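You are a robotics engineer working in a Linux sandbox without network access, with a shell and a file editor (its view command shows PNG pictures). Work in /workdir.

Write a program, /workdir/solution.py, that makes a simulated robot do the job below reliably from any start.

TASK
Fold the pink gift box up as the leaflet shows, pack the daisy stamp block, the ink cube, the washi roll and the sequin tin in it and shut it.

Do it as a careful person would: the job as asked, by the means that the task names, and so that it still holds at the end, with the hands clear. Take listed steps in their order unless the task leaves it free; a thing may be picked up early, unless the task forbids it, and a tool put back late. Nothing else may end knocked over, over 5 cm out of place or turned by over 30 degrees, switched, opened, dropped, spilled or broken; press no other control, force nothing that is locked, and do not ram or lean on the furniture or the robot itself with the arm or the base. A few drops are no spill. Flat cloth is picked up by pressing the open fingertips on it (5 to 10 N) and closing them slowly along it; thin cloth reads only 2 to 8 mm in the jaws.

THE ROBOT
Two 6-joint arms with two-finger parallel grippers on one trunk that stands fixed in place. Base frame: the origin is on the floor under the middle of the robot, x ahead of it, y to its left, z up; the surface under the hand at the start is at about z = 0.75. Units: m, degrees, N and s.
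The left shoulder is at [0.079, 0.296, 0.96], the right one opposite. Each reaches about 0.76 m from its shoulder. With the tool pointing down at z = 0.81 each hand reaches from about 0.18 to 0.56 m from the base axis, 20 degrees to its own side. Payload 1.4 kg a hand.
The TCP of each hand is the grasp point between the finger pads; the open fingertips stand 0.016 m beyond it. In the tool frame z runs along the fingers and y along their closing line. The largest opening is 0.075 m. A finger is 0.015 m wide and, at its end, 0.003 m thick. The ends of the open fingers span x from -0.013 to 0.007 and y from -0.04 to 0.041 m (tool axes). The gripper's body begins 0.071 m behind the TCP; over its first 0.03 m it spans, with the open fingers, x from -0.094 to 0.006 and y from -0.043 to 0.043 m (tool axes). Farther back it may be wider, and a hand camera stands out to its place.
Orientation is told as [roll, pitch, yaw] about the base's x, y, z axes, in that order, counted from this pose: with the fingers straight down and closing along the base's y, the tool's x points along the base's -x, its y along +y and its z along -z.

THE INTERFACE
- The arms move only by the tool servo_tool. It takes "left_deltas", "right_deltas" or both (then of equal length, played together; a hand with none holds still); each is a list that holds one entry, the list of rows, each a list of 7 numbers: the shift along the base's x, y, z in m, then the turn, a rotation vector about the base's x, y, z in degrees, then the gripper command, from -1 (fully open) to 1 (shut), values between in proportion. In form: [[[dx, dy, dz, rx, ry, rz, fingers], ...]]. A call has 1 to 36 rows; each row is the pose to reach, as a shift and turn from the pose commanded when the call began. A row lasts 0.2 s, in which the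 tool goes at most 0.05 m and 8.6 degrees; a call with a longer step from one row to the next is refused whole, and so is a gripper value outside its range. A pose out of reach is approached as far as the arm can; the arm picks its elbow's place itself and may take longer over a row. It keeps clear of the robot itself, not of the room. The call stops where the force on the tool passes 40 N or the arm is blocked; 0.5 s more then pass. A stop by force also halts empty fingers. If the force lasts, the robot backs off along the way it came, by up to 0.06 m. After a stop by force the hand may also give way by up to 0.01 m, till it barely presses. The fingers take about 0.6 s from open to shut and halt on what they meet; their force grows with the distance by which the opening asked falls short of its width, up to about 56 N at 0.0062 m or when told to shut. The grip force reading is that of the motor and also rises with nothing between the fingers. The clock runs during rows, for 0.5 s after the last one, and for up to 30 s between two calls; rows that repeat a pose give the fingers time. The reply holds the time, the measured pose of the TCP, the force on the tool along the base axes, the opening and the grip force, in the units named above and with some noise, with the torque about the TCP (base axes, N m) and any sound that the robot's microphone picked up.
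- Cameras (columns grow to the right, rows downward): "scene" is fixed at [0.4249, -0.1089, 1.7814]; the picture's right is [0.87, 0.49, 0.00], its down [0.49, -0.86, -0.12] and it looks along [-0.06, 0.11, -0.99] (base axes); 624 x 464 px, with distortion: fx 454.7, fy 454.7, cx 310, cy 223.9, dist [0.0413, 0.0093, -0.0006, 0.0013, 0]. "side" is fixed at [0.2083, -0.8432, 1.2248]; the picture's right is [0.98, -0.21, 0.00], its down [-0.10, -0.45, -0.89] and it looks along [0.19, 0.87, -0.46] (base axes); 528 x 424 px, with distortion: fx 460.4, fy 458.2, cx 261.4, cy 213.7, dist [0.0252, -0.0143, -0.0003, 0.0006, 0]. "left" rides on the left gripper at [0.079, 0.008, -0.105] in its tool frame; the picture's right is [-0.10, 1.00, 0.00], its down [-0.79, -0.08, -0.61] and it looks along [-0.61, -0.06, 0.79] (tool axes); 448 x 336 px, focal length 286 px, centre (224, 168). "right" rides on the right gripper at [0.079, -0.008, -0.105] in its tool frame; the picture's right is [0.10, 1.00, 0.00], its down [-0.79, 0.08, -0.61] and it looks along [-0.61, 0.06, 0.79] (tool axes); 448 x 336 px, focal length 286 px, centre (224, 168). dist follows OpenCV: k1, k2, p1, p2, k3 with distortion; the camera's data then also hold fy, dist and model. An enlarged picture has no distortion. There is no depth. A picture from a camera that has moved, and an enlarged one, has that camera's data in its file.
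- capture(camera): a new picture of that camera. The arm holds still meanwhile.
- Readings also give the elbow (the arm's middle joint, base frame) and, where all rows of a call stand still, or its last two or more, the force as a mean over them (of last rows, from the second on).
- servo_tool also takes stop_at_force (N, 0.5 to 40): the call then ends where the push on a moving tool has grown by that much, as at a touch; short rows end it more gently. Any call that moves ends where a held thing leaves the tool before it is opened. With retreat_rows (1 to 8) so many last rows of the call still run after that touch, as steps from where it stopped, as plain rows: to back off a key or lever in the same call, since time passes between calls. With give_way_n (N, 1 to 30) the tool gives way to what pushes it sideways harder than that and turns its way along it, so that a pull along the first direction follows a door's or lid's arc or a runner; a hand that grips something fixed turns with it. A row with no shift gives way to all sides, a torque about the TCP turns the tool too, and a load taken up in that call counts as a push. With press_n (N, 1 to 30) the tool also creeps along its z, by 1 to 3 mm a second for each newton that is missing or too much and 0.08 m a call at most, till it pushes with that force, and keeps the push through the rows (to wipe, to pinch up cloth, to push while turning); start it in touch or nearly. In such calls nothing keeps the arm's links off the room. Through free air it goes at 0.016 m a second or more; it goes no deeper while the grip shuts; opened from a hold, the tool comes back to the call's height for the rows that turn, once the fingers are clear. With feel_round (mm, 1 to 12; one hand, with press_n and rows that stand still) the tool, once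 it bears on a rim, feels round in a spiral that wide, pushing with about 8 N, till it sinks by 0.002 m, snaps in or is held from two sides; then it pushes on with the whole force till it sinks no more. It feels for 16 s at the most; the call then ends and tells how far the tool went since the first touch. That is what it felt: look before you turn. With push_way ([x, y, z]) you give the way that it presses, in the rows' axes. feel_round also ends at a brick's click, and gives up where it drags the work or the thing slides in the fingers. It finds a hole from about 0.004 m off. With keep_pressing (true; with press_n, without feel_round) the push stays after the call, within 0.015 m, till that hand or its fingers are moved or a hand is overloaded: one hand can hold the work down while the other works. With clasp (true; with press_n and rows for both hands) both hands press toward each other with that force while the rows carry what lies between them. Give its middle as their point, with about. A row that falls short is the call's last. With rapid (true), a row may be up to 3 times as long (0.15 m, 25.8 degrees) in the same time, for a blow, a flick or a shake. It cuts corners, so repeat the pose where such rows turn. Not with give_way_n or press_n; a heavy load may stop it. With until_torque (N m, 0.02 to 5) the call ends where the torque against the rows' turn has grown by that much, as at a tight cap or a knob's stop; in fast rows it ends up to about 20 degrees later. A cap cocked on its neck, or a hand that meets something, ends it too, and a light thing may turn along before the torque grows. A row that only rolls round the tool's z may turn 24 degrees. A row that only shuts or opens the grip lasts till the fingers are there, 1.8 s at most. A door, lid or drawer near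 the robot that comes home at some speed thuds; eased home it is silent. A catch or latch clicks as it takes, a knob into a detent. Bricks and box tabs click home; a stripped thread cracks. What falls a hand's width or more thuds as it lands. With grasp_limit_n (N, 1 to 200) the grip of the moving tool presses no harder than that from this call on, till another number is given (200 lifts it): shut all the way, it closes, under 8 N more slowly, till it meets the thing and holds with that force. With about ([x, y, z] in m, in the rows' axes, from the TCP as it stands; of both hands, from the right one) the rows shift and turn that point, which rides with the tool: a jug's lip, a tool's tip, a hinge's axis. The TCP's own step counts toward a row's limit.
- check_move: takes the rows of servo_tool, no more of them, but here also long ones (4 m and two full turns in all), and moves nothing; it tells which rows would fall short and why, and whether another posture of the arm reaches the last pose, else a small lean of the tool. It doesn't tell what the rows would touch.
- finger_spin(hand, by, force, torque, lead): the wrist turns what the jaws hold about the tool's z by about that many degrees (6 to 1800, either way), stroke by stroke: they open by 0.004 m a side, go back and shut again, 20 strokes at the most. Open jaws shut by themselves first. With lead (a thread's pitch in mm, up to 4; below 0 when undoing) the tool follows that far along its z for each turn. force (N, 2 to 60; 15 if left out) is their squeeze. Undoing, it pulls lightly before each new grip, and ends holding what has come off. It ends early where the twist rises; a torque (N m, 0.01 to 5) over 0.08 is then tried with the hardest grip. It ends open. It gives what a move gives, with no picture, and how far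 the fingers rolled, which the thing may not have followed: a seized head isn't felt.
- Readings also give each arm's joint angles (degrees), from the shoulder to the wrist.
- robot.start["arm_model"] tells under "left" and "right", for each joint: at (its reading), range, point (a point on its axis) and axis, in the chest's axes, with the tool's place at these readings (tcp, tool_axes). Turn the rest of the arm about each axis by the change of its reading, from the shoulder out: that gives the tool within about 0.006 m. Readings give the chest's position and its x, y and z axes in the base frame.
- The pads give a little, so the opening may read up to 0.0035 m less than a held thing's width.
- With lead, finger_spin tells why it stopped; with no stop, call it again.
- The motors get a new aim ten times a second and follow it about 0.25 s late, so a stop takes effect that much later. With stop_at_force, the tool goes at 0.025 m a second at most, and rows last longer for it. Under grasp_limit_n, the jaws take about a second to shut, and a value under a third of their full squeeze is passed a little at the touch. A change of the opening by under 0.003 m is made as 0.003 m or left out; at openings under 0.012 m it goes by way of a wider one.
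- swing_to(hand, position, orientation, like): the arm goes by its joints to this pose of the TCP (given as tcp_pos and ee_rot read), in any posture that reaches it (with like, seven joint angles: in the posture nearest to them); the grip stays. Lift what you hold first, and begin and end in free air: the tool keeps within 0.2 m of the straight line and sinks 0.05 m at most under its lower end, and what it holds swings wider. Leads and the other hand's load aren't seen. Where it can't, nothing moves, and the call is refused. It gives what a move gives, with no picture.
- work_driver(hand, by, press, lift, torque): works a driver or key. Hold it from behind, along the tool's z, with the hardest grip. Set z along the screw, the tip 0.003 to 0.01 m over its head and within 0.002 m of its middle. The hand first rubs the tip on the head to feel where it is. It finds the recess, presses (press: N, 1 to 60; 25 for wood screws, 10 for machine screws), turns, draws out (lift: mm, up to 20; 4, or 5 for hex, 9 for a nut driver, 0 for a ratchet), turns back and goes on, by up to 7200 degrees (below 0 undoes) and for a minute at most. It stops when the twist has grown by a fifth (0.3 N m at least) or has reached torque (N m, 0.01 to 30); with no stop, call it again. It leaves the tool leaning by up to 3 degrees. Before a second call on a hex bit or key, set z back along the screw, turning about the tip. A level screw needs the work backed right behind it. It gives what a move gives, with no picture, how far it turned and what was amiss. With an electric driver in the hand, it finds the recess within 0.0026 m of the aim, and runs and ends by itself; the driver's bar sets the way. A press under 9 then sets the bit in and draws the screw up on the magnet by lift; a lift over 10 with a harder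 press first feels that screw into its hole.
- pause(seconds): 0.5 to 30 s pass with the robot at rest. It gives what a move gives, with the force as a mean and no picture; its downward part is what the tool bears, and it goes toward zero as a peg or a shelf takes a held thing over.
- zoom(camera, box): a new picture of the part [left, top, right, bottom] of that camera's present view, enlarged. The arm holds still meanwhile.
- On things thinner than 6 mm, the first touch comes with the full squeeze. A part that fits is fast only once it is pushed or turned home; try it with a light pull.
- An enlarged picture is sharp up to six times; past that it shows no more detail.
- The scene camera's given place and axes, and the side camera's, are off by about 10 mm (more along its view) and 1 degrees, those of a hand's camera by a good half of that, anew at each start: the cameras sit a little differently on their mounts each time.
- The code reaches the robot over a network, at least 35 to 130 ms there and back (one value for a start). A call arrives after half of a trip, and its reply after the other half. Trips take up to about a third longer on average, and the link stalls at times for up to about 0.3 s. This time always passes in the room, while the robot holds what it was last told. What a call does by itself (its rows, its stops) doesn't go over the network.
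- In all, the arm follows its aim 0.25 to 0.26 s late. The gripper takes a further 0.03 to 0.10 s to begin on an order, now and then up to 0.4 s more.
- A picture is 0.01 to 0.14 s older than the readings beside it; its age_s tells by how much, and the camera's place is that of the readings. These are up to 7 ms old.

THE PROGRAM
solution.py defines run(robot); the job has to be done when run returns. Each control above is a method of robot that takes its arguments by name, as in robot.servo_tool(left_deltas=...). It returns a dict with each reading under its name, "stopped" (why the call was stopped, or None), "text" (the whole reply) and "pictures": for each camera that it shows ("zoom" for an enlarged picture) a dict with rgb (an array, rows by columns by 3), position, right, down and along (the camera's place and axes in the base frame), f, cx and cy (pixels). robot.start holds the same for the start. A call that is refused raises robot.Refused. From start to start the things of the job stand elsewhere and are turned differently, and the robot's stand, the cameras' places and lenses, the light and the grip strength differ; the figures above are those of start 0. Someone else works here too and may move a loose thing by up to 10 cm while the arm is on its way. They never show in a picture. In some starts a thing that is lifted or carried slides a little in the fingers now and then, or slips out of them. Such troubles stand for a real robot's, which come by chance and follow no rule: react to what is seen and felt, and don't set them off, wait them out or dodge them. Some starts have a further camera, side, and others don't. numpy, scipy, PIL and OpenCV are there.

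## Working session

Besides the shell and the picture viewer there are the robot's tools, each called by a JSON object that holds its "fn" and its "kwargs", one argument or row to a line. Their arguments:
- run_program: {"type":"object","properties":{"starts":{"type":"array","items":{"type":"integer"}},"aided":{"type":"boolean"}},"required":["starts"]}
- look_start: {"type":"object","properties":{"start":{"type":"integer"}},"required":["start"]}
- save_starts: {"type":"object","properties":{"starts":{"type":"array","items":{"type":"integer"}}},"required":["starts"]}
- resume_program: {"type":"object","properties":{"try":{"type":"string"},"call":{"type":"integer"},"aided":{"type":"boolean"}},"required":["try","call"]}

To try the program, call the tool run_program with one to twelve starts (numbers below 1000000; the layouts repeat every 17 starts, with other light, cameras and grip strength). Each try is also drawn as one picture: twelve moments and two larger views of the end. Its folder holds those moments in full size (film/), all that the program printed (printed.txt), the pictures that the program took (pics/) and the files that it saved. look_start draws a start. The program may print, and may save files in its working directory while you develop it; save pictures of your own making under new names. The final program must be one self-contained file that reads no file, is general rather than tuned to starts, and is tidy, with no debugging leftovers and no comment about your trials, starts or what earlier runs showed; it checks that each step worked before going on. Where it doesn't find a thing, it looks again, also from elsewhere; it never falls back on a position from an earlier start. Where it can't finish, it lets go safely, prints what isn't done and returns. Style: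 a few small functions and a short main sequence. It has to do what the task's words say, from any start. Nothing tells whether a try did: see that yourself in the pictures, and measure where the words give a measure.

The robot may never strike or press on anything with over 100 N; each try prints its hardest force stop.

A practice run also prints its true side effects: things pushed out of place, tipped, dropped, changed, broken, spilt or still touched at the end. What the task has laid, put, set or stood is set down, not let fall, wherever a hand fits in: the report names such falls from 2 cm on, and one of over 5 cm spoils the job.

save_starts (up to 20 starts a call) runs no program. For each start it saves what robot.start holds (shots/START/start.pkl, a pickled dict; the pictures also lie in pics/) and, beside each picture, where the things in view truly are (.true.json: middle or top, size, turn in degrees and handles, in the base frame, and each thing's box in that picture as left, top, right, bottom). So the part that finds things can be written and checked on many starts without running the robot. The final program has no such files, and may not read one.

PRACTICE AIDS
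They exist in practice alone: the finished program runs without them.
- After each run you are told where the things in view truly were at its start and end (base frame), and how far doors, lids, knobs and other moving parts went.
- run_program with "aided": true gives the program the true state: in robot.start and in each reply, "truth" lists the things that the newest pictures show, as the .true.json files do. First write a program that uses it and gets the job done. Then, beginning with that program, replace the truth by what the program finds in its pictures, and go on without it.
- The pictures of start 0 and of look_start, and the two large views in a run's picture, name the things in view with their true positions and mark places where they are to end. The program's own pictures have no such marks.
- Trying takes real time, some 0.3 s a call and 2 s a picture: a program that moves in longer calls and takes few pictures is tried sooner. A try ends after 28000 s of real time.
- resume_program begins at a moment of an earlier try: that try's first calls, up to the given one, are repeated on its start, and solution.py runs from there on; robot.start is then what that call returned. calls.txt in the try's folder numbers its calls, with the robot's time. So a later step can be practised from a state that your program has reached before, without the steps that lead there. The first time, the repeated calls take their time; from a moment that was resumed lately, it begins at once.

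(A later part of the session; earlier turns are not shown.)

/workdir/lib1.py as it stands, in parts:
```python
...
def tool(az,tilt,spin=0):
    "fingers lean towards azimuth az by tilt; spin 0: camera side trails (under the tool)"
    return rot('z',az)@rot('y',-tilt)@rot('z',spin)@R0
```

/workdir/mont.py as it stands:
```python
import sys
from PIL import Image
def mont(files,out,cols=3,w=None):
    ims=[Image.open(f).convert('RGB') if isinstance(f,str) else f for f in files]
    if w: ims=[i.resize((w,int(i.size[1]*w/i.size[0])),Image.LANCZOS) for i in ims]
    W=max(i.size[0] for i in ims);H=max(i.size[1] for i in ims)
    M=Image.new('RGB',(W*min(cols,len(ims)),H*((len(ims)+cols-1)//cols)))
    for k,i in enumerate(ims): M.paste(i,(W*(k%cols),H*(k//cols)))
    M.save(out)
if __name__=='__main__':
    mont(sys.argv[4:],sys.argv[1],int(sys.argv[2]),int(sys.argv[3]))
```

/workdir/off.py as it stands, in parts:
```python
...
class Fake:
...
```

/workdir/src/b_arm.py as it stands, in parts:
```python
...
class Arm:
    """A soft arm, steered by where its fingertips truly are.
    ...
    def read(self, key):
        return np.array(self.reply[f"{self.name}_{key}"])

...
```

```bash
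cd /workdir && cat src/a_geom.py src/b_arm.py src/c_box.py
```

```text
"""Fold the pink gift box, pack the four craft things in it and shut it.

Lengths are in mm, angles in degrees, forces in N. The world frame is the robot's
base frame lifted to the table top.
"""
import cv2
import numpy as np
from numpy.linalg import inv, norm
from scipy.optimize import least_squares
from scipy.spatial.transform import Rotation

X, Y, Z = np.eye(3)
DOWN = np.diag([-1.0, 1.0, -1.0])


class Stuck(Exception):
    """A step cannot be carried out."""


# ---------------------------------------------------------------- geometry

def world(metres):
    return np.array(metres) * 1000 - 750 * Z


def turn(axis, degrees):
    return cv2.Rodrigues(np.asarray(axis, float) * np.radians(degrees))[0]


def rotvec(R):
    return np.degrees(Rotation.from_matrix(R).as_rotvec())


def pose(at=(0, 0, 0), R=np.eye(3)):
    T = np.eye(4)
    T[:3, :3], T[:3, 3] = R, at
    return T


def about(point, axis, degrees):
    R = turn(axis, degrees)
    return pose(point - R @ point, R)


def nudge(x):
    return pose(x[:3], turn(x[3:], 1))


def between(A, B):
    """Shift and rotation vector that lead from pose A to pose B."""
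    return np.r_[B[:3, 3] - A[:3, 3], rotvec(B[:3, :3] @ A[:3, :3].T)]


def advance(A, step):
    return pose(A[:3, 3] + step[:3], turn(step[3:], 1) @ A[:3, :3])


def apply(T, points):
    return np.asarray(points, float) @ T[:3, :3].T + T[:3, 3]


def sin(degrees):
    return np.sin(np.radians(degrees))


def cos(degrees):
    return np.cos(np.radians(degrees))


def stated_pose(picture):
    axes = np.c_[picture["right"], picture["down"], picture["along"]]
    return pose(world(picture["position"]), Rotation.from_matrix(axes).as_matrix())


# ---------------------------------------------------------------- the arms

JOINTS = [0, 1, 3, 4, 5, 6]
STIFFNESS = np.radians([80, 80, 80, 10, 10, 10]) * 1000  # N mm per degree
FRICTION = np.array([0.37, 0.31, 0.33, 0.8, 0.85, 0.9])  # degrees that a joint trails
FRICTION_PER_LEVER = np.array([0, 2.33, 2.3, 5, 5, 0]) / 1000
SAG_PER_LEVER = np.array([0, 2.5, 0, 9, 13, 0]) / 1000
BACKLASH = 0.11
# Spread of what is calibrated: joint zeros, joint gains, arm base, camera mount.
ERROR_SPREAD = np.r_[[1.5] * 3, [4] * 3, [0.5] * 6, [20] * 3, [1.5] * 3, [0.5] * 6]
TIPS = pose(16 * Z)


class Arm:
    """A soft arm, steered by where its fingertips truly are.

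    Moves are given in `frame`. They lead the point between the fingertips or, with
    finger = 1 or -1, the tip on that side of the tool's y.
    """

    def __init__(self, robot, name):
        self.robot, self.name, self.reply = robot, name, robot.start
        model, chest = robot.start["arm_model"][name], world(robot.start["chest position"])
        self.home, ranges, points, axes = (np.array(model[key])[JOINTS]
                                           for key in ("at", "range", "point", "axis"))
        self.low, self.high = ranges.T
        self.points, self.axes = points * 1000 + chest, axes / norm(axes, axis=1)[:, None]
        tool_axes = Rotation.from_matrix(np.transpose(model["tool_axes"])).as_matrix()
        self.tool = self.command = pose(np.array(model["tcp"]) * 1000 + chest, tool_axes)
        self.mount = inv(self.tool) @ stated_pose(robot.start["pictures"][name])
        self.errors, self.frame = np.zeros(len(ERROR_SPREAD)), np.eye(4)
        self.q, self.way, self.trim = self.home.copy(), np.zeros(6), np.zeros(6)
        self.gap, self.finger, self.push = 75.0, 0, np.zeros(3)
        self.rows, self.adrift = [], False

    def chain(self, q):
        """The TCP as the robot reads it, and each joint's place and axis."""
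        T, points, axes = np.eye(4), [], []
        for point, axis, angle in zip(self.points, self.axes, q - self.home):
            points.append(apply(T, point))
            axes.append(T[:3, :3] @ axis)
            T = T @ about(point, axis, angle)
        return T @ self.tool, np.array(points), np.array(axes)

    def torques(self, q, point, force):
        T, points, axes = self.chain(q)
        return (axes * np.cross(apply(T, point) - points, force)).sum(1)

    def true_tool(self, q, way=0, errors=None):
        e = self.errors if errors is None else errors
        slack = SAG_PER_LEVER * self.torques(q, (-44, 0, -120), -Z) - BACKLASH * way
        q = q + slack + e[:6] + e[6:12] * np.radians(q - self.home)
        return pose(400 * X) @ nudge(e[12:18]) @ pose(-400 * X) @ self.chain(q)[0]

    def true_camera(self, q, way, errors):
        return self.true_tool(q, way, errors) @ nudge(errors[18:]) @ self.mount

    def solve(self, goal, q, true=True):
        """Joint readings that bring the TCP to the goal, and what is then missing."""
        margin = 3 if true else -3
        for _ in range(40):
            T, points, axes = self.chain(q)
            miss = between(self.true_tool(q) if true else T, goal) * [1, 1, 1, 2, 2, 2]
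            if norm(miss) < 0.03:
                break
            J = np.c_[np.radians(np.cross(axes, T[:3, 3] - points)), 2 * axes].T
            for _ in range(2):
                step = np.linalg.solve(J.T @ J + 0.003 * np.eye(6), J.T @ miss)
                J[:, np.where(step > 0, q >= self.high - margin, q <= self.low + margin)] = 0
            step /= max(1, abs(step).max() / 15)
            q = np.clip(q + step, self.low + margin, self.high - margin)
        return q, norm(miss)

    def read(self, key):
        return np.array(self.reply[f"{self.name}_{key}"])

    def joints(self):
        R = Rotation.from_euler("xyz", self.read("ee_rot"), degrees=True).as_matrix() @ DOWN
        return self.solve(pose(world(self.read("tcp_pos")), R), self.read("joint angles")[JOINTS], False)[0]

    def opening(self):
        return self.read("opening") * 1000

    def led(self):
        return TIPS @ pose(self.finger * self.gap / 2 * Y)

    def aim(self, q=None):
        return inv(self.frame) @ self.true_tool(self.q if q is None else q) @ self.led()

    def at(self):
        return self.aim(self.joints())[:3, 3]

    def queue(self, q, grip=None):
        """Add rows that lead the joints by their friction and by the push that is wanted."""
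        self.way = np.clip(self.way + 12 * (q - self.q), -1, 1)
        self.trim *= np.exp(-abs(q - self.q) / 6)
        self.q = q
        lead = self.friction() * self.way + self.trim
        lead += self.torques(q, self.led()[:3, 3], self.push) / STIFFNESS
        goal = self.chain(np.clip(q + lead, self.low + 1, self.high - 1))[0]
        last = self.rows[-1][0] if self.rows else self.command
        step = between(last, goal)
        n = int(max(norm(step[:3]) / 48, norm(step[3:]) / 8.2)) + 1
        fingers = np.clip(1 - (self.gap if grip is None else grip) / 37.5, -1, 1)
        self.rows += [(advance(last, step * (k + 1) / n), fingers) for k in range(n)]

    def friction(self):
        return FRICTION + FRICTION_PER_LEVER * abs(self.torques(self.q, (-44, 0, -131), -Z))

    def plan(self, at=None, R=None, gap=None, push=None, grip=None, pace=12, rows=1):
        """Queue a straight move; what is left out stays. `grip` is an opening asked short of `gap`."""
        first, gap0, push0 = self.aim(), self.gap, self.push
        step = between(first, pose(first[:3, 3] if at is None else at, first[:3, :3] if R is None else R))
        gap = gap0 if gap is None else gap
        push = push0 if push is None else self.frame[:3, :3] @ push
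        n = int(np.ceil(max(rows, norm(step[:3]) / pace, norm(step[3:]) / min(pace / 2.5, 8),
                            abs(gap - gap0) / min(pace, 20), norm(push - push0) / 4)))
        for t in np.arange(1, n + 1) / n:
            self.gap, self.push = gap0 + (gap - gap0) * t, push0 + (push - push0) * t
            q, miss = self.solve(self.frame @ advance(first, step * t) @ inv(self.led()), self.q)
            if miss > 2: log('IK short', self.name, round(miss), q)  #dev
            if miss > 15:
                raise Stuck(f"the {self.name} hand cannot reach")
            self.queue(q, grip)
        return self

    def play(self, squeeze=25):
        rows, self.rows = self.rows, []
        for first in range(0, len(rows), 36):
            part = rows[first:first + 36]
            deltas = [np.r_[between(self.command, T) / [1e3, 1e3, 1e3, 1, 1, 1], fingers].tolist()
                      for T, fingers in part]
            self.reply = self.robot.servo_tool(**{f"{self.name}_deltas": [deltas]}, grasp_limit_n=squeeze)
            self.command = part[-1][0]
            remarks(self.reply)  #dev
            if self.reply["stopped"] or "out of reach" in self.reply["text"]:
                self.q, self.push, self.way, self.trim = self.joints(), 0 * Z, np.zeros(6), np.zeros(6)
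                self.command, self.adrift = self.chain(self.q)[0], True
                raise Stuck(f"the {self.name} arm was held up")

    def go(self, *args, squeeze=25, **kwargs):
        self.plan(*args, **kwargs).play(squeeze)

    def settle(self, within=1.2):
        """Trim away what friction has left between the aim and the readings."""
        for _ in range(3):
            if norm(self.at() - self.aim()[:3, 3]) < within:
                break
            miss, friction = self.q - self.joints(), self.friction()
            held = friction * self.way + self.trim + miss
            off = abs(miss) > [0.05, 0.05, 0.07, 0.12, 0.15, 0.3]
            self.way = np.where(off, np.sign(miss), self.way)
            trim = np.where(held * self.way > 0.6 * friction, held, 0.85 * friction * self.way)
            self.trim = np.where(off, trim - friction * self.way, self.trim)
            self.go()

    def swing(self, q):
        """Queue a move through free air, joint by joint."""
        first = self.q
        n = int(abs(q - first).max() / 5) + 2
        for t in np.arange(1, n + 1) / n:
            self.queue(first + (q - first) * (0.5 - cos(180 * t) / 2))

    def raised(self, q, height):
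        T = self.true_tool(q)
        return self.solve(pose(max(0, height - (T @ TIPS)[2, 3]) * Z) @ T, q)[0]

    def travel(self, frame, at, R, gap, finger=0, height=100):
        """Rise, cross over at a safe height and come down to a pose in a new frame."""
        self.push = 0 * Z
        self.swing(self.raised(self.q, height))
        self.frame, self.gap, self.finger = frame, gap, finger
        q, miss = self.solve(frame @ pose(at, R) @ inv(self.led()), self.home)
        if miss > 15:
            raise Stuck(f"the {self.name} hand cannot reach")
        self.swing(self.raised(q, height))
        self.go(at, R, rows=2)

    def park(self):
        self.push = 0 * Z
        self.swing(self.raised(self.q, 200))
        self.gap = 75
        self.swing(np.array([-50, 10, 90, 75, 90, 0]))
        self.play()

    def touch(self):
        """Come down until the fingers bear, and take where they stand as the aim."""
        for _ in range(15):
            self.go(self.aim()[:3, 3] - 3 * Z)
            if self.read("ft_force")[2] > 2 and self.at()[2] - self.aim()[2, 3] > 4:
                self.q = self.joints()
                return
        raise Stuck("the fingers found nothing to bear on")


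# ---------------------------------------------------------------- the box
# In the box's frame x points to the side that is far from the robot, y to the front wall.

def mirrored(half):
    return half + [(-x, y) for x, y in half[::-1]]


def cut_pattern():
    """Each panel's parent, the way it sticks out, its crease's place that way, its outline."""
    panels = {
        "base": (None, Y, 0, mirrored([(96.5, -86.5), (96.5, 86.5)])),
        "front": ("base", Y, 86.5, mirrored([(97.7, 86.5), (97.7, 134.7)])),
        "top": ("front", Y, 134.7, mirrored([(93.5, 134.7), (93.5, 141.3)])),
        "inner": ("top", Y, 141.3, mirrored([(93.5, 141.3), (91, 186.5), (70, 186.5),
                                             (70, 189.3), (36, 189.3), (36, 186.5)])),
        "back": ("base", -Y, 86.5, mirrored([(96.5, -134.7), (96.5, -86.5)])),
        "lid": ("back", -Y, 134.7, mirrored([(92.3, -297.5), (92.3, -134.7)])),
        "flap": ("lid", -Y, 297.5, mirrored([(76, -336.5), (87.5, -297.5)])),
    }
    for s, which in ((1, "far"), (-1, "near")):
        side = f"{which} side"
        for name, parent, out, crease, outline in (
                ("side", "base", s * X, 96.5, [(96.5, -83.3), (144.5, -83.3), (144.5, 83.3), (96.5, 83.3)]),
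                ("front ear", side, Y, 83.3,
                 [(99.5, 83.3), (142.6, 83.3), (142.6, 122), (133, 142.3), (99.5, 142.3)]),
                ("back ear", side, -Y, 83.3,
                 [(99.5, -138.3), (133, -138.3), (142.6, -119), (142.6, -83.3), (99.5, -83.3)]),
                ("wing", "lid", s * X, 92.3, [(92.3, -290), (132, -274.5), (132, -184), (125, -170),
                                              (116, -156), (105, -145.5), (92.3, -140)])):
            panels[f"{which} {name}"] = (parent, out, crease, [(s * x, y) for x, y in outline][::s])
    return panels


PANELS = cut_pattern()
SLOTS = [[(a, 77.5), (a, 81.7), (b, 81.7), (b, 77.5)] for a, b in ((35, 71.2), (-71.2, -35))]
HALF_CARD = 1.5


def inside(outline, points):
    a = np.array(outline)
    d, y = np.roll(a, -1, 0) - a, points[:, 1, None] - a[:, 1]
    crossed = ((y < 0) != (y < d[:, 1])) & (points[:, 0, None] < a[:, 0] + y * d[:, 0] / (d[:, 1] + 1e-9))
    return crossed.sum(1) % 2 == 1


def rim_points():
    """Points round all panels: place, outward normal, panel number, whether the edge is cut."""
    outlines = [panel[3] for panel in PANELS.values()]
    found = []
    for number, outline in [*enumerate(outlines), *((0, slot) for slot in SLOTS)]:
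        corners = np.c_[outline, np.zeros(len(outline))]
        for a, edge in zip(corners, np.roll(corners, -1, 0) - corners):
            n = int(norm(edge) / 4)
            found += [(a + edge * (k + 0.5) / n, np.cross(edge, Z) / norm(edge), number) for k in range(n)]
    points, normals, numbers = map(np.array, zip(*found))
    beyond = sum(inside(outline, points + 0.2 * normals).astype(int) for outline in outlines + SLOTS)
    return points, normals, numbers, beyond != 1


RIM, RIM_NORMAL, RIM_PANEL, RIM_CUT = rim_points()


def panel_poses(place, angles):
    poses = {None: place @ pose(HALF_CARD * Z)}
    for name, (parent, out, crease, _) in PANELS.items():
        poses[name] = poses[parent] @ about(crease * out, np.cross(out, Z), angles[name])
    return np.array([poses[name] for name in PANELS])
```

```bash
cd /workdir && cat src/d_eye.py src/e_steps.py src/dev.py mk.py v.sh off.py
```

```text
# ---------------------------------------------------------------- seeing

class View:
    """A picture, with the place of its camera and maps for finding the card's edges."""

    def __init__(self, picture, camera):
        self.rgb, self.camera = picture["rgb"], camera
        self.focal, self.centre = picture["f"], np.array([picture["cx"], picture["cy"]])
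        r, g, b = cv2.GaussianBlur(self.rgb.astype(np.float32), (0, 0), 0.7).transpose(2, 0, 1)
        self.tint = 0.65 * r + 0.35 * b - g
        self.pink = self.tint / (g + 20)
        dark = cv2.morphologyEx(np.uint8(r < 62), cv2.MORPH_OPEN, np.ones((7, 7)))
        self.clear = 1 - cv2.dilate(dark, np.ones((9, 9))).astype(np.float32)

    def pixels(self, points):
        """Where points given in the camera's frame appear."""
        return points[..., :2] / np.maximum(points[..., 2:], 1) * self.focal + self.centre

    def nearest_edges(self, pixels, normals, reach):
        """How far along each normal the pink ends; nan where it does not."""
        t = np.arange(-reach - 3, reach + 3.1, 0.5)
        line = pixels[:, None] + normals[:, None] * t[:, None]
        tint, pink, clear = (sample(image, line) for image in (self.tint, self.pink, self.clear))
        drop = 1 - (0.6 * tint[:, 8:-4] + 0.4 * tint[:, 10:-2]) / np.maximum(tint[:, 2:-10], 1)
        slope = tint[:, 4:-8] - tint[:, 8:-4]
        good = (slope >= np.roll(slope, 1, 1)) & (slope > np.roll(slope, -1, 1)) & (slope > 2)
        good &= (pink[:, :-12] > 0.1) & (clear[:, 6:-6] + clear[:, 12:] > 1.99) & (drop > 0.3)
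        merit = good * (1 + np.minimum(drop, 0.8) - 0.5 * abs(t[6:-6]) / reach)
        near = merit.argmax(1)[:, None] + np.arange(3, 9)
        weight = np.take_along_axis(np.maximum(-np.diff(tint), 1e-6), near, 1)
        return np.where(good.any(1), (weight * t[near]).sum(1) / weight.sum(1) + 0.25, np.nan)


def sample(image, pixels):
    return cv2.remap(image, np.float32(pixels - 0.5), None, cv2.INTER_LINEAR)


def on_rim(poses, offset=0):
    """The rim points on the faces that the camera sees; poses and points are in its frame."""
    facing = -np.sign((poses[:, :3, 2] * poses[:, :3, 3]).sum(1))
    points = RIM + offset + HALF_CARD * facing[RIM_PANEL, None] * Z
    return np.einsum("nij,nj->ni", poses[RIM_PANEL, :3, :3], points) + poses[RIM_PANEL, :3, 3]


def card_depth(poses, points):
    """At what fraction of the way to each point the line of sight first meets card."""
    depth = np.full(len(points), np.inf)
    for back, panel in zip(inv(poses), PANELS.values()):
        rays = points @ back[:3, :3].T
        t = (np.sign(back[2, 3]) * HALF_CARD - back[2, 3]) / (rays[:, 2] + 1e-9)
        met = (t > 0) & inside(panel[3], back[:3, 3] + rays * t[:, None])
        depth[met] = np.minimum(depth, t)[met]
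    return depth


def measure_edges(view, poses, reach):
    """The rim points that should show as an edge: number, pixel, normal, offset of the edge seen."""
    points, outer = on_rim(poses), on_rim(poses, 4 * RIM_NORMAL)
    pixels = view.pixels(points)
    normals = (view.pixels(on_rim(poses, np.cross(Z, RIM_NORMAL))) - pixels) @ [[0, -1], [1, 0]]
    normals /= norm(normals, axis=1)[:, None] + 1e-9
    width = ((view.pixels(outer) - pixels) * normals).sum(1)
    normals *= np.sign(width)[:, None]
    cut_shows = RIM_CUT & (((outer - points) * points).sum(1) < -norm(points, axis=1))
    shown = (card_depth(poses, points) > 1 - 2 / norm(points, axis=1)) & (points[:, 2] > 30)
    shown &= (cut_shows | np.isinf(card_depth(poses, outer))) & (abs(width) > 0.5)
    shown = np.flatnonzero(shown & (sample(view.clear, pixels[None])[0] > 0.99))
    offsets = view.nearest_edges(pixels[shown], normals[shown], reach) if len(shown) else np.zeros(0)
    return shown, pixels[shown], normals[shown], offsets


def fit_edges(views, model, spread, x, reaches):
    """Fit x so that model(x), the panel poses in each view's frame, lies on the edges seen.

    Returns x, its remaining uncertainty, and the edges met less half of those missed.
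    """
    for reach in reaches:
        now, moved = model(x), [model(x + 0.01 * e) for e in np.eye(len(x))]
        J, offsets = [], []
        for k, view in enumerate(views):
            shown, pixels, normals, offset = measure_edges(view, now[k], reach)
            J.append([((view.pixels(on_rim(m[k])[shown]) - pixels) * normals).sum(1) * 100 for m in moved])
            offsets.append(offset)
        J, offsets, step = np.hstack(J).T, np.nan_to_num(np.hstack(offsets), nan=1e4), 0 * x
        for sharpness in range(2, 8):
            weight = (2 / reach / (1 + ((offsets - J @ step) * sharpness / reach) ** 2)) ** 2
            known = J.T @ (J * weight[:, None]) + np.diag(spread ** -2.0)
            step = np.linalg.solve(known, J.T @ (weight * offsets) - x / spread ** 2)
        x = x + step
    met = abs(offsets - J @ step) < 1.5
    return x, np.sqrt(np.diag(inv(known))), met.sum() - 0.5 * (~met).sum()


CELL = 4
GRID = np.stack(np.meshgrid(np.arange(0, 900, CELL), np.arange(-800, 600, CELL), [0], indexing="ij"), -1)[:, :, 0]


def from_above(view, image, height):
    return sample(image, view.pixels(apply(inv(view.camera), GRID + height * Z)))


class Bench:
    """The robot's arms and cameras, and what is known of the box."""

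    def __init__(self, robot):
        self.robot, self.left, self.right = robot, Arm(robot, "left"), Arm(robot, "right")
        self.scene, self.scene_fix = robot.start["pictures"]["scene"], np.eye(4)
        self.place, self.angles = np.eye(4), dict.fromkeys(PANELS, 0.0)

    def scene_view(self, points=None):
        """An undistorted picture from the scene camera, enlarged to the given points."""
        size = np.array(self.scene["rgb"].shape[1::-1])
        corners = np.array([0 * size, size])
        if points is not None:
            whole = View(self.scene, self.scene_fix @ stated_pose(self.scene))
            pixels = whole.pixels(apply(inv(whole.camera), points))
            corners = np.clip([pixels.min(0) - 25, pixels.max(0) + 25], [[0], [40]], [size - 40, size])
        picture = self.robot.zoom(camera="scene", box=corners.astype(int).ravel().tolist())["pictures"]["zoom"]
        return View(picture, self.scene_fix @ stated_pose(picture))

    def hand_view(self, arm):
        picture = self.robot.capture(camera=arm.name)["pictures"][arm.name]
        q = arm.solve(stated_pose(picture) @ inv(arm.mount), arm.q, False)[0]
        view = View(picture, arm.true_camera(q, arm.way, arm.errors))
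        view.posture = q, arm.way
        return view

    def crease(self, name):
        """A frame on a panel's crease: x points into the parent panel, z out of its inner face."""
        parent, out, distance, _ = PANELS[name]
        T = panel_poses(self.place, self.angles)[list(PANELS).index(parent)]
        return T @ pose(distance * out, np.c_[-out, np.cross(out, Z), Z])

    def look(self, arm, guesses=({},), loose=()):
        """Measure where the box lies and how far the guessed and the loose creases are folded."""
        views = [self.scene_view(on_rim(panel_poses(self.place, self.angles))), self.hand_view(arm)]
        names = [*guesses[0], *loose]
        spread = np.r_[20, 20, 8, [15] * len(names), [1.5] * 3, [0.3] * 3, 1, 1]
        keep('look', views=[(v.rgb, v.focal, v.centre, v.camera) for v in views], place=self.place, angles=dict(self.angles), guesses=guesses, loose=loose, truth=self.robot.truth)  #dev

        def unpack(x, guess):
            angles = {**self.angles, **guess}
            angles.update({name: angles[name] + change for name, change in zip(names, x[3:])})
            return self.place @ pose((x[0], x[1], 0), turn(Z, x[2])), angles

        def attempt(guess):
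            def model(x):
                poses = panel_poses(*unpack(x, guess))
                return [inv(views[0].camera @ pose((*x[-2:], 0))) @ poses,
                        inv(views[1].camera @ nudge(x[-8:-2])) @ poses]
            return *fit_edges(views, model, spread, 0 * spread, (30, 20, 12, 7, 4, 3)), guess

        x, doubt, score, guess = max(map(attempt, guesses), key=lambda result: result[2])
        if score < 60:
            raise Stuck("the box is not seen as it should be")
        self.place, self.angles = unpack(x, guess)
        report(self, names, score, x, doubt)  #dev


def find_blank(bench):
    """Find the flat blank from above, and true the scene camera up on it."""
    view = bench.scene_view()
    seen = np.float32(from_above(view, view.pink, 3) > 0.15)
    seen -= 0.5 * from_above(view, view.clear, 3)
    patch = GRID[:175, :175] - GRID[87, 87]
    matches = []
    for yaw in range(-180, 180, 4):
        points = patch.reshape(-1, 3) @ turn(Z, yaw)
        shape = np.any([inside(panel[3], points) for panel in PANELS.values()], 0)
        overlap = cv2.filter2D(seen, -1, np.float32(shape).reshape(175, 175), borderType=cv2.BORDER_CONSTANT)
        matches.append((overlap.max(), yaw, overlap.argmax()))
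    _, yaw, cell = max(matches)
    rough = pose(GRID.reshape(-1, 3)[cell], turn(Z, yaw))
    view = bench.scene_view(apply(rough, RIM))

    def place(x):
        return rough @ pose((x[0], x[1], 0), turn(Z, x[2]))

    x, _, score = fit_edges([view], lambda x: [inv(view.camera @ nudge(x[3:])) @ panel_poses(place(x), bench.angles)],
                            np.r_[50, 50, 20, 10, 10, 20, 1, 1, 0.5], np.zeros(9), (20, 12, 7, 4, 3, 3))
    log('blank', place(x)[:2, 3], yaw, x, score)  #dev
    if score < 150:
        raise Stuck("the flat box was not found")
    bench.place, bench.scene_fix = place(x), view.camera @ nudge(x[3:]) @ inv(view.camera) @ bench.scene_fix


def true_mount(views, mount):
    """Where the camera sits on the hand, from where it sees the corners of the open fingertips."""
    corners = np.array([[6.4, -38.7, 15], [6.4, 38.7, 15]])
    red = np.float32(np.percentile([view.rgb[..., 0] for view in views], 60, axis=0))
    window = np.stack(np.meshgrid(np.arange(-35, 35, 0.25), np.arange(-45, 45, 0.25)), -1)

    def expected(x):
        return views[0].pixels(apply(inv(pose(x[:3], turn(Z, x[3])) @ mount), corners))

    seen = []
    for pixel in expected(np.zeros(4)):
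        patch = sample(red, pixel + window)
        parts = cv2.connectedComponents(np.uint8(patch < (patch[-1].min() + np.median(patch[:40])) / 2))[1]
        finger = parts == parts[-1, patch[-1].argmin()]
        top = finger.any(1).argmax()
        seen.append(pixel + [window[top, finger[top + 6], 0].mean(), window[top, 0, 1]])
    x = least_squares(lambda x: (expected(x) - seen).ravel(), np.zeros(4)).x
    log('mount', x)  #dev
    return pose(x[:3], turn(Z, x[3])) @ mount


def calibrate(bench, arm, viewpoints):
    """Learn from views of the flat blank how far the arm's readings are off."""
    flat, views = panel_poses(bench.place, bench.angles), []
    for at, R in viewpoints:
        arm.travel(np.eye(4), at, R, 75, height=90)
        views.append(bench.hand_view(arm))
    arm.mount = true_mount(views, arm.mount)

    def refit(errors, count, reaches):
        def model(x):
            return [inv(arm.true_camera(*view.posture, x)) @ flat for view in views[:count]]
        errors, _, score = fit_edges(views[:count], model, ERROR_SPREAD, errors, reaches)
        return score, tuple(errors)

    wrist_errors = [np.r_[0, 0, 0, a, b, np.zeros(19)] for a in (-5, 0, 5) for b in (-4, 0, 4)]
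    score, errors = max(refit(errors, 2, (40, 30, 20, 12, 7, 4)) for errors in wrist_errors)
    for count in range(3, len(views) + 1):
        score, errors = refit(np.array(errors), count, (25, 12, 6, 3))
        log(score, end=' ')  #dev
    log('cal', arm.name, np.array(errors))  #dev
    if score < 70 * len(views):
        raise Stuck(f"the {arm.name} hand could not be trued up")
    arm.errors = np.array(errors)


# ---------------------------------------------------------------- the job

def viewpoints(bench, arm, targets):
    """Hand poses, varied in all joints, from which its camera looks at points of the blank."""
    for k, (out, sideways, spin) in enumerate([(10, 0, 0), (15, -20, 50), (20, 0, 90), (5, 25, 40),
                                               (-10, 0, 0), (15, 20, -50), (20, 0, -90), (5, -25, -40)]):
        target = apply(bench.place, (0, targets[k % len(targets)], 0))
        dx, dy, _ = target - arm.points[0]
        for more in range(0, 40, 5):
            R = turn(Z, np.degrees(np.arctan2(dy, dx))) @ turn(Y, -out - more) @ turn(X, sideways) @ turn(Z, spin) @ DOWN
            camera, sight = R @ (82, 0, -122) + 100 * Z, R @ (-0.5, 0, 0.87)
            at = target - camera + sight * camera[2] / sight[2] + 100 * Z
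            if at[0] > 230 and arm.solve(pose(at, R) @ inv(TIPS), arm.home)[1] < 1:
                yield at, R
                break


def prepare(bench):
    bench.left.park()
    bench.right.park()
    find_blank(bench)
    true_box(bench)  #dev
    for arm, targets in ((bench.right, (-130, 60, 90)), (bench.left, (100, 130))):
        calibrate(bench, arm, viewpoints(bench, arm, targets))
        arm.park()


def stroke(bench, arm, name, length, along, spin, over, roll=40):
    """Stand one finger on the parent panel, clamp the free edge with the other and roll the hand."""
    def tilted(degrees):
        return turn(Y, degrees) @ turn(Z, spin) @ DOWN

    angle, inner = bench.angles[name], -np.sign(spin)
    foot = min(70 - length * cos(angle) - HALF_CARD * sin(angle), length + 4)
    arm.travel(bench.crease(name), (foot, along, 10), tilted(-2.3), 75, inner, height=0 if arm.near else 80)
    arm.settle()
    arm.touch()
    show(bench, arm, 'touch')  #dev
    foot = arm.at()[0]
    arm.finger = 0.3 * inner
    arm.go(push=-22 * Z)
    show(bench, arm, 'press', 60)  #dev
    arm.go(grip=length * cos(angle) + foot - 16, rows=4, squeeze=15)
    show(bench, arm, 'clamp', 60)  #dev
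    arm.q, arm.gap, arm.finger = arm.joints(), arm.opening(), inner
    arm.go(R=tilted(roll), grip=arm.gap - 20, squeeze=15)
    show(bench, arm, 'roll', 60)  #dev
    if angle > 20 and arm.opening() < arm.gap - 15:
        arm.go(gap=foot * sin(over) / sin(over - roll), push=-26 * Z, pace=5, squeeze=20)
        show(bench, arm, 'shut', 60)  #dev
        bench.robot.pause(seconds=15)
        show(bench, arm, 'held')  #dev
    arm.go(gap=75, push=-8 * Z)
    arm.plan(push=0 * Z).go((foot, along, 60), tilted(0))
    show(bench, arm, 'off')  #dev


def raise_side(bench, name):
    arm = bench.right
    s = 1 if name == "near side" else -1
    arm.near = False
    for _ in range(7):
        if bench.angles[name] > 86:
            return
        stroke(bench, arm, name, 48, -30 * s, 90 * s, 156)
        arm.near = True
        bench.look(arm, [{name: angle} for angle in range(0, 106, 15)])
    raise Stuck(f"the {name} would not stand up")


STEPS = [("prepare", prepare), ("near", lambda b: raise_side(b, "near side")), ("far", lambda b: raise_side(b, "far side"))]
import pickle, time, base64, zlib, traceback
_log = open('log.txt', 'w'); _t0 = time.time(); _kept = [0]
np.set_printoptions(linewidth=220, suppress=True, precision=1)
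def log(*a, **k): print(*a, file=_log, flush=True, **k)
def keep(name, **data):
    _kept[0] += 1
    if KEEP: pickle.dump(data, open('%s_%03d.pkl' % (name, _kept[0]), 'wb'))
def remarks(r):
    extra = [l for l in r['text'].split('\n') if not l.startswith(('time', 'left_', 'right_', 'chest', 'stops so far', 'left joints', 'right joints'))]
    if extra: log('TEXT', extra)
def short(n): return ''.join(w[0] for w in n.split()) if ' ' in n else n
def true_angles(robot):
    out = {}
    for t in robot.truth:
        if 'now' in t:
            n = t['name'].replace('pink gift box ', '').replace('right', 'near').replace('left', 'far').replace('lid ', '').replace(' wall', '').replace('wall ', '')
            out[n] = t['now']
    return out
def true_box(b):
    t = [t for t in b.robot.truth if t['name'] == 'pink gift box']
    if not t: return None
    T = pose(world(t[0]['centre']) - 1.5 * Z, turn(Z, t[0]['yaw'] - 180))
    if not hasattr(b, 'to_mine'): b.to_mine = b.place @ inv(T)
    d = between(np.eye(4), inv(b.place) @ b.to_mine @ T)
    return np.r_[d[[0, 1, 2, 5]], t[0]['tilt']].round().astype(int)
def report(b, names, score, x, doubt):
    ta = true_angles(b.robot)
    log('  look', b.place[:2, 3].round(), round(rotvec(b.place[:3, :3])[2], 1), 'sc', int(score), 'off', true_box(b), ' '.join('%s %.0f(%s)' % (short(n), b.angles[n], ta.get(n, '?')) for n in names))
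def show(b, arm, tag='', half=0, cam='side', at=None):
    p = arm.at(); F = arm.frame[:3, :3].T
    if half and PICS:
        c = b.robot.cams.get(cam) or b.robot.cams['scene']; cam = cam if cam in b.robot.cams else 'scene'
        d = apply(inv(stated_pose(c)), apply(arm.frame, p + 10 * Z if at is None else at)); x, y = d[:2] / d[2] * c['f'] + [c['cx'], c['cy']]; w = half / d[2] * c['f']; H, W = c['shape']
        try: b.robot.zoom(camera=cam, box=[int(max(0, x - w)), int(max(0, y - w * H / W)), int(min(W, x + w)), int(min(H, y + w * H / W))]); _kept[0] += 1; cv2.imwrite('s_%03d.png' % _kept[0], cv2.putText(b.robot.last['pictures']['zoom']['rgb'][..., ::-1].copy(), str(tag), (5, 35), 0, 1.2, (0, 255, 255), 2))
        except b.robot.Refused as e: log(e)
    log(tag, arm.name[0], p.round().astype(int), 'e', (p - arm.aim()[:3, 3]).round().astype(int), 'F', (F @ arm.read('ft_force')).round().astype(int), 'Ty%.1f' % (F @ arm.read('torque'))[1], 'o%.0f/%.0f' % (arm.opening(), arm.read('grasp_force')),
        'box', true_box(b), ' '.join('%s:%.0f' % (short(k), v) for k, v in sorted(true_angles(b.robot).items()) if abs(v - b.robot.shown.get(k, 0)) > 0.9))
    b.robot.shown.update({k: v for k, v in true_angles(b.robot).items() if abs(v - b.robot.shown.get(k, 0)) > 0.9})
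class Spy:
    def __init__(s, robot):
        s.r = robot; s.start = robot.start; s.Refused = robot.Refused; s.n = 0; s.truth = robot.start.get('truth', []); s.shown = {}
        s.cams = {k: {**{a: b for a, b in v.items() if a != 'rgb'}, 'shape': v['rgb'].shape[:2]} for k, v in robot.start.get('pictures', {}).items()}
    def __getattr__(s, k):
        def f(**a):
            s.n += 1; s.last = getattr(s.r, k)(**a); s.truth = s.last.get('truth') or s.truth; s.time = s.last.get('time', s.__dict__.get('time', 0)); return s.last
        return f
def save(b, i):
    arm = lambda a: {**a.__dict__, 'robot': None, 'reply': {k: v for k, v in a.reply.items() if k.startswith(('left', 'right'))}}
    d = {**b.__dict__, 'robot': (b.robot.n, b.robot.cams), 'left': arm(b.left), 'right': arm(b.right), 'scene': {**b.scene, 'rgb': 0 * b.scene['rgb']}}
    open('ck_%d.txt' % i, 'w').write('%d\n' % b.robot.n + base64.b64encode(zlib.compress(pickle.dumps(d))).decode())
def run(robot):
    robot = Spy(robot)
    if STATE:
        d = pickle.loads(zlib.decompress(base64.b64decode(STATE))); b = Bench.__new__(Bench); b.__dict__.update(d); robot.n, robot.cams = d['robot']; b.robot = robot
        for h in ('left', 'right'): a = Arm.__new__(Arm); a.__dict__.update(d[h]); a.robot = robot; setattr(b, h, a)
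    else: b = Bench(robot)
    for i, (name, step) in list(enumerate(STEPS))[FIRST:LAST + 1]:
        try: step(b)
        except Exception as e: log('FAILED', name, repr(e), traceback.format_exc()[-500:] if not isinstance(e, Stuck) else ''); break
        save(b, i + 1); log('== done', i, name, 'call', robot.n, 'sim', round(robot.time), 'real', round(time.time() - _t0))
#!/usr/bin/env python3
"""mk.py first last [run]  : dev build ; mk.py final"""
import sys,glob,os
src=''.join(open(f).read() for f in sorted(glob.glob('/workdir/src/[a-z]_*.py')))
if sys.argv[1]=='final':
    src=''.join(l for l in src.splitlines(True) if not l.rstrip().endswith('#dev'))
else:
    a,b=int(sys.argv[1]),int(sys.argv[2]); state=''
    if a:
        d=glob.glob(f'/workdir/runs/{sys.argv[3]}*')[0]; n,state=open(f'{d}/ck_{a}.txt').read().split('\n'); print('resume',os.path.basename(d),n)
    src+=f"\nFIRST,LAST,STATE,PICS,KEEP={a},{b},{state!r},{os.environ.get('PICS',1)},{os.environ.get('KEEP',1)}\n"+open('/workdir/src/dev.py').read()
compile(src,'solution.py','exec'); open('/workdir/solution.py','w').write(src)
#!/bin/bash
# v.sh cols width [run]  : log + montage of s_*.png
d=$(ls -d /workdir/runs/${3}*|tail -1); echo $d; cat $d/log.txt; ls $d/s_*.png >/dev/null 2>&1 && python3 /workdir/mont.py /tmp/m0.png ${1:-6} ${2:-260} $d/s_*.png
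exit 0
import glob,pickle
exec(''.join(l for f in sorted(glob.glob('/workdir/src/[a-z]_*.py')) for l in open(f) if not l.rstrip().endswith('#dev')))
from PIL import Image
np.set_printoptions(linewidth=200,suppress=True,precision=1)
class Fake:
    def __init__(s,i): s.start=pickle.load(open(f'/workdir/shots/{i}/start.pkl','rb'))
def draw(view,poses,reach=4,z=1):
    im=cv2.resize(view.rgb,None,fx=z,fy=z); sh,px,n,o=measure_edges(view,poses,reach)
    for p,d in zip(px,o): cv2.circle(im,tuple((p*z).astype(int).tolist()),1,(0,255,0) if abs(d)<1.5 else (0,0,255),-1)
    return im
def grid(ims,cols,w=None):
    if w: ims=[cv2.resize(i,(w,int(w*.75)),interpolation=cv2.INTER_AREA) for i in ims]
    ims=ims+[0*ims[0]]*(-len(ims)%cols); Image.fromarray(np.vstack([np.hstack(ims[k:k+cols]) for k in range(0,len(ims),cols)])).save('/tmp/m0.png')
```

View /workdir/start0/pics/000_side.png

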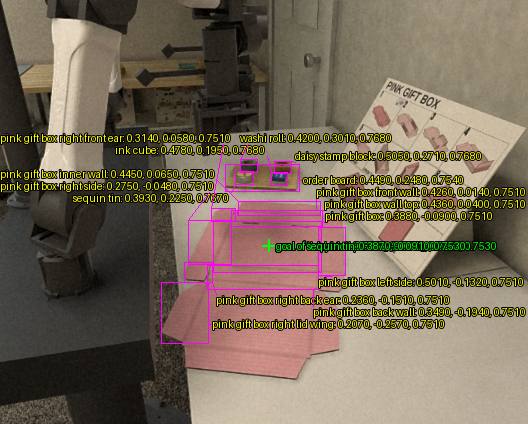

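```bash
cd /workdir && ls runs pics | head -80; ./v.sh 6 260 025; ls runs/001* runs/002* runs/001*/pics runs/002*/pics
```

```text
pics:

runs:
002_start10
003_start9
004_start10
004_start14
005_start9
006_start10
007_start10
008_start10
009_start10
010_start10
011_start10
012_start10
013_start10
014_start10
015_start10
016_start10
017_start10
018_start10
019_start10
020_start10
021_start10
022_start10
022_start27
023_start10
024_start9
025_start9
/workdir/runs/025_start9
blank [ 386.3 -150.4] 4 [-9.6  2.3 -1.2  0.2 -0.4 -9.9  0.5 -0.3  0. ] 415.0
mount [-4.9 -0.  -2.7  0.7]
396.0 600.5 733.5 817.5 956.0 1150.5 cal right [ 0.  -0.   0.9 -0.8  0.5 -3.6  0.  -0.1  0.1  0.2  0.1  0.  -4.5  6.6 10.4  0.2 -1.6 -0.3  0.2 -0.1  0.  -0.5 -0.1 -0. ]
mount [-0.3  3.8 -0.7 -0.6]
624.5 772.0 973.5 1031.5 1103.5 1269.0 cal left [-0.  -0.8 -0.9  5.7 -1.3 -1.8 -0.4 -0.   0.1 -0.2  0.1  0.1  9.   5.9 -6.8  0.3 -0.3 -0.4  0.1  0.5  0.   0.4 -0.3 -0.3]
== done 0 prepare call 38 sim 102 real 68
touch r [ 19 -32   2] e [0 0 0] F [-3  1 10] Ty-0.3 o75/0 box [0 0 0 0 0] 
press r [-10 -33   0] e [-3 -1 -2] F [-3  1 26] Ty-1.0 o75/0 box [0 0 0 0 0] 
clamp r [ -6 -32   0] e [ 1  0 -1] F [-3  0 26] Ty-0.7 o66/14 box [-1  0  0  0  0] 
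roll r [ 21 -30  -4] e [ 5  2 -5] F [-1  0 22] Ty-0.4 o55/5 box [0 0 0 0 0] ns:54
off r [ 14 -32  60] e [-5 -2  0] F [2 1 2] Ty0.0 o75/0 box [2 0 1 0 0] ns:24
  look [ 388. -150.] 2.7 sc 412 off [0 0 1 0 0] ns 30(23.8)
touch r [ 30 -29   3] e [0 0 0] F [-1  0  7] Ty0.3 o75/0 box [0 0 1 0 0] 
press r [  1 -30   0] e [-3  0 -2] F [ 2  1 23] Ty0.8 o74/0 box [0 0 1 0 0] 
clamp r [  1 -29   0] e [-3  0 -2] F [-1  1 25] Ty-0.3 o70/11 box [-2  0  0  0  0] 
roll r [ 37 -27  -7] e [12  2 -8] F [-1 -1 22] Ty-0.4 o49/0 box [-2  0  0  0  0] ns:90
shut r [ 29 -27  -2] e [ 4  2 -3] F [-3  1 26] Ty0.0 o12/0 box [-2  0  0  0  0] ns:43
held r [ 29 -27  -2] e [ 4  2 -3] F [-3  1 26] Ty0.0 o12/0 box [-2  0  0  0  0] 
off r [ 25 -33  60] e [-5 -3  0] F [1 0 0] Ty0.0 o75/0 box [-3  0  1  0  0] 
  look [ 386. -150.] 2.8 sc 393 off [-1  0  1  0  0] ns 45(42.8)
touch r [ 36 -28   3] e [0 0 0] F [0 0 6] Ty0.3 o75/0 box [-1  0  1  0  0] 
press r [  8 -28   0] e [-2  0 -2] F [ 2  1 25] Ty0.8 o75/0 box [-1  0  0  0  0] 
clamp r [ 10 -29   0] e [ 0  0 -2] F [ 0  0 25] Ty-0.3 o56/8 box [-5  0  0  0  0] ns:58
roll r [ 40 -26  -7] e [13  3 -7] F [-1  0 22] Ty-0.4 o35/0 box [-5  0  0  0  0] ns:116
shut r [ 26 -27  -2] e [-1  2 -2] F [-1  2 25] Ty0.3 o17/7 box [-5  0  0  0  0] nbe:-6 nfe:-6 ns:138
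held r [ 26 -27  -2] e [-1  2 -2] F [-1  2 25] Ty0.3 o17/7 box [-5  0  0  0  0] nbe:-10 nfe:-10 ns:140
off r [ 32 -32  59] e [-4 -2 -1] F [2 1 0] Ty0.0 o75/0 box [-5  0  1  0  0] nbe:0 nfe:0 ns:83
  look [ 381. -150.] 2.9 sc 385 off [0 0 1 0 0] ns 85(83.1)
touch r [ 52 -30   2] e [0 0 0] F [-2  0  6] Ty-0.2 o74/0 box [0 0 0 0 0] 
press r [ 23 -31  -1] e [-3 -1 -2] F [-1  1 25] Ty-0.5 o74/0 box [0 0 0 0 0] 
clamp r [ 26 -30   0] e [ 0  0 -2] F [-1  0 25] Ty-0.4 o52/13 box [-7  0  0  0  0] ns:90
TEXT ['stopped in row 9 (right hand): the held thing left the tool; the commanded pose is now the measured one']
FAILED near Stuck('the right arm was held up') 
runs/002_start10:
calls.txt
film
film.png
pics
printed.txt
solution.py

runs/002_start10/pics:
000_left.json
000_left.png
000_right.json
000_right.png
000_scene.json
000_scene.png
000_side.json
000_side.png
003_scene.json
003_scene.png
004_zoom.json
004_zoom.png
005_zoom.json
005_zoom.png
006_zoom.json
006_zoom.png
007_zoom.json
007_zoom.png
008_zoom.json
008_zoom.png
009_zoom.json
009_zoom.png
010_zoom.json
010_zoom.png
011_zoom.json
011_zoom.png
012_zoom.json
012_zoom.png
013_zoom.json
013_zoom.pngls: cannot access 'runs/001*': No such file or directory
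ls: cannot access 'runs/001*/pics': No such file or directory
```

```bash
cd /workdir && python3 mont.py /tmp/m0.png 5 300 runs/002_start10/pics/0*zoom.png; ls runs/003_start9/pics
```

```text
000_left.json
000_left.png
000_right.json
000_right.png
000_scene.json
000_scene.png
000_side.json
000_side.png
003_zoom.json
003_zoom.png
005_zoom.json
005_zoom.png
006_right.json
006_right.png
009_zoom.json
009_zoom.png
010_zoom.json
010_zoom.png
012_zoom.json
012_zoom.png
023_zoom.json
023_zoom.png
```

View /tmp/m0.png

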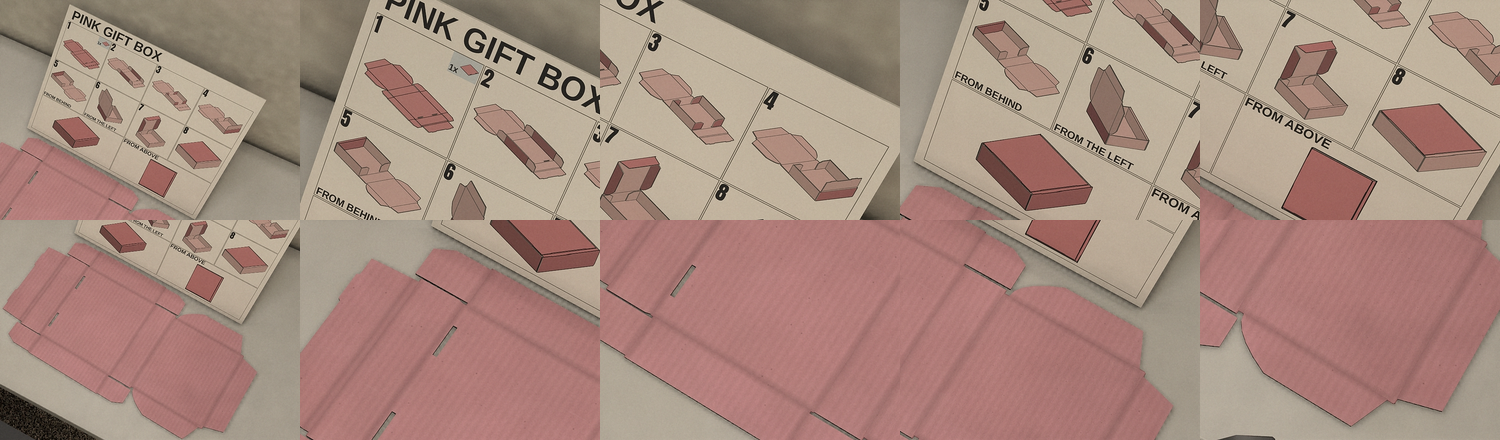

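```bash
cd /workdir && cat > /tmp/a.py <<'E'
exec(open('/workdir/off.py').read())
import json
a=Arm(Fake(9),'right'); print(a.low,a.high,a.points.round(),a.tool[:3,3])
for i in range(17):
    t=json.load(open(glob.glob(f'shots/{i}/**/*scene*.true.json',recursive=True)[0]))
    t=t if isinstance(t,list) else t['things']
    d={x['name']:x for x in t}
    if i==0: print(list(d)); print(d['order board'],d['washi roll'],d['pink gift box'])
    f=lambda n:(np.round(np.array(d[n]['centre'][:2])*1000).astype(int).tolist(),round(d[n].get('yaw',0))) if n in d else None
    b=f('pink gift box'); print(i,b[0],(b[1])%360-180,f('order board'))
E
python3 - < /tmp/a.py
```

```text
[-148.  -88.    2.  -88.    2. -118.] [173. 118. 175.  88. 178. 118.] [[  60. -300.  169.]
 [  75. -287.  210.]
 [ 113. -254.  469.]
 [ 302.  -88.  485.]
 [ 332.  -61.  411.]
 [ 302.  -87.  376.]] [257.9 -85.8 244.6]
['pink gift box', 'daisy stamp block', 'pink gift box inside', 'ink cube', 'washi roll', 'sequin tin', 'pink gift box right side', 'pink gift box right front ear', 'pink gift box right back ear', 'order board', 'pink gift box front wall', 'pink gift box back wall', 'pink gift box wall top', 'pink gift box inner wall', 'pink gift box right lid wing', 'pink gift box left side']
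{'name': 'order board', 'centre': [0.449, 0.248, 0.754], 'size': [0.15, 0.18, 0.008], 'yaw': -109.0, 'tilt': 0, 'foot_top_z': [0.75, 0.758], 'box': [352, 105, 455, 198]} {'name': 'washi roll', 'centre': [0.42, 0.301, 0.768], 'size': [0.046, 0.046, 0.02], 'yaw': 70.0, 'tilt': 0, 'foot_top_z': [0.758, 0.778], 'box': [397, 109, 415, 131]} {'name': 'pink gift box', 'centre': [0.388, -0.09, 0.751], 'size': [0.193, 0.173, 0.003], 'yaw': 160.0, 'tilt': 0, 'foot_top_z': [0.75, 0.753], 'box': [249, 211, 364, 323]}
0 [388, -90] -20 ([449, 248], -109)
1 [393, -133] 15 ([489, 240], -148)
2 [389, -90] -31 None
3 [552, -210] -21 ([484, 94], -49)
4 [431, -190] -39 ([412, 119], 16)
5 [486, -206] -9 None
6 [411, -119] 9 ([409, 234], 61)
7 [435, -116] -8 ([409, 212], -84)
8 [367, -228] -1 ([382, 104], -131)
9 [398, -153] 3 ([453, 156], -92)
10 [477, -131] -4 ([380, 231], 105)
11 [488, -300] -12 None
12 [429, -187] 10 None
13 [449, -85] -12 ([377, 290], -30)
14 [510, -159] -14 None
15 [419, -158] -14 ([366, 149], -109)
16 [498, -231] -8 ([478, 122], 147)
```

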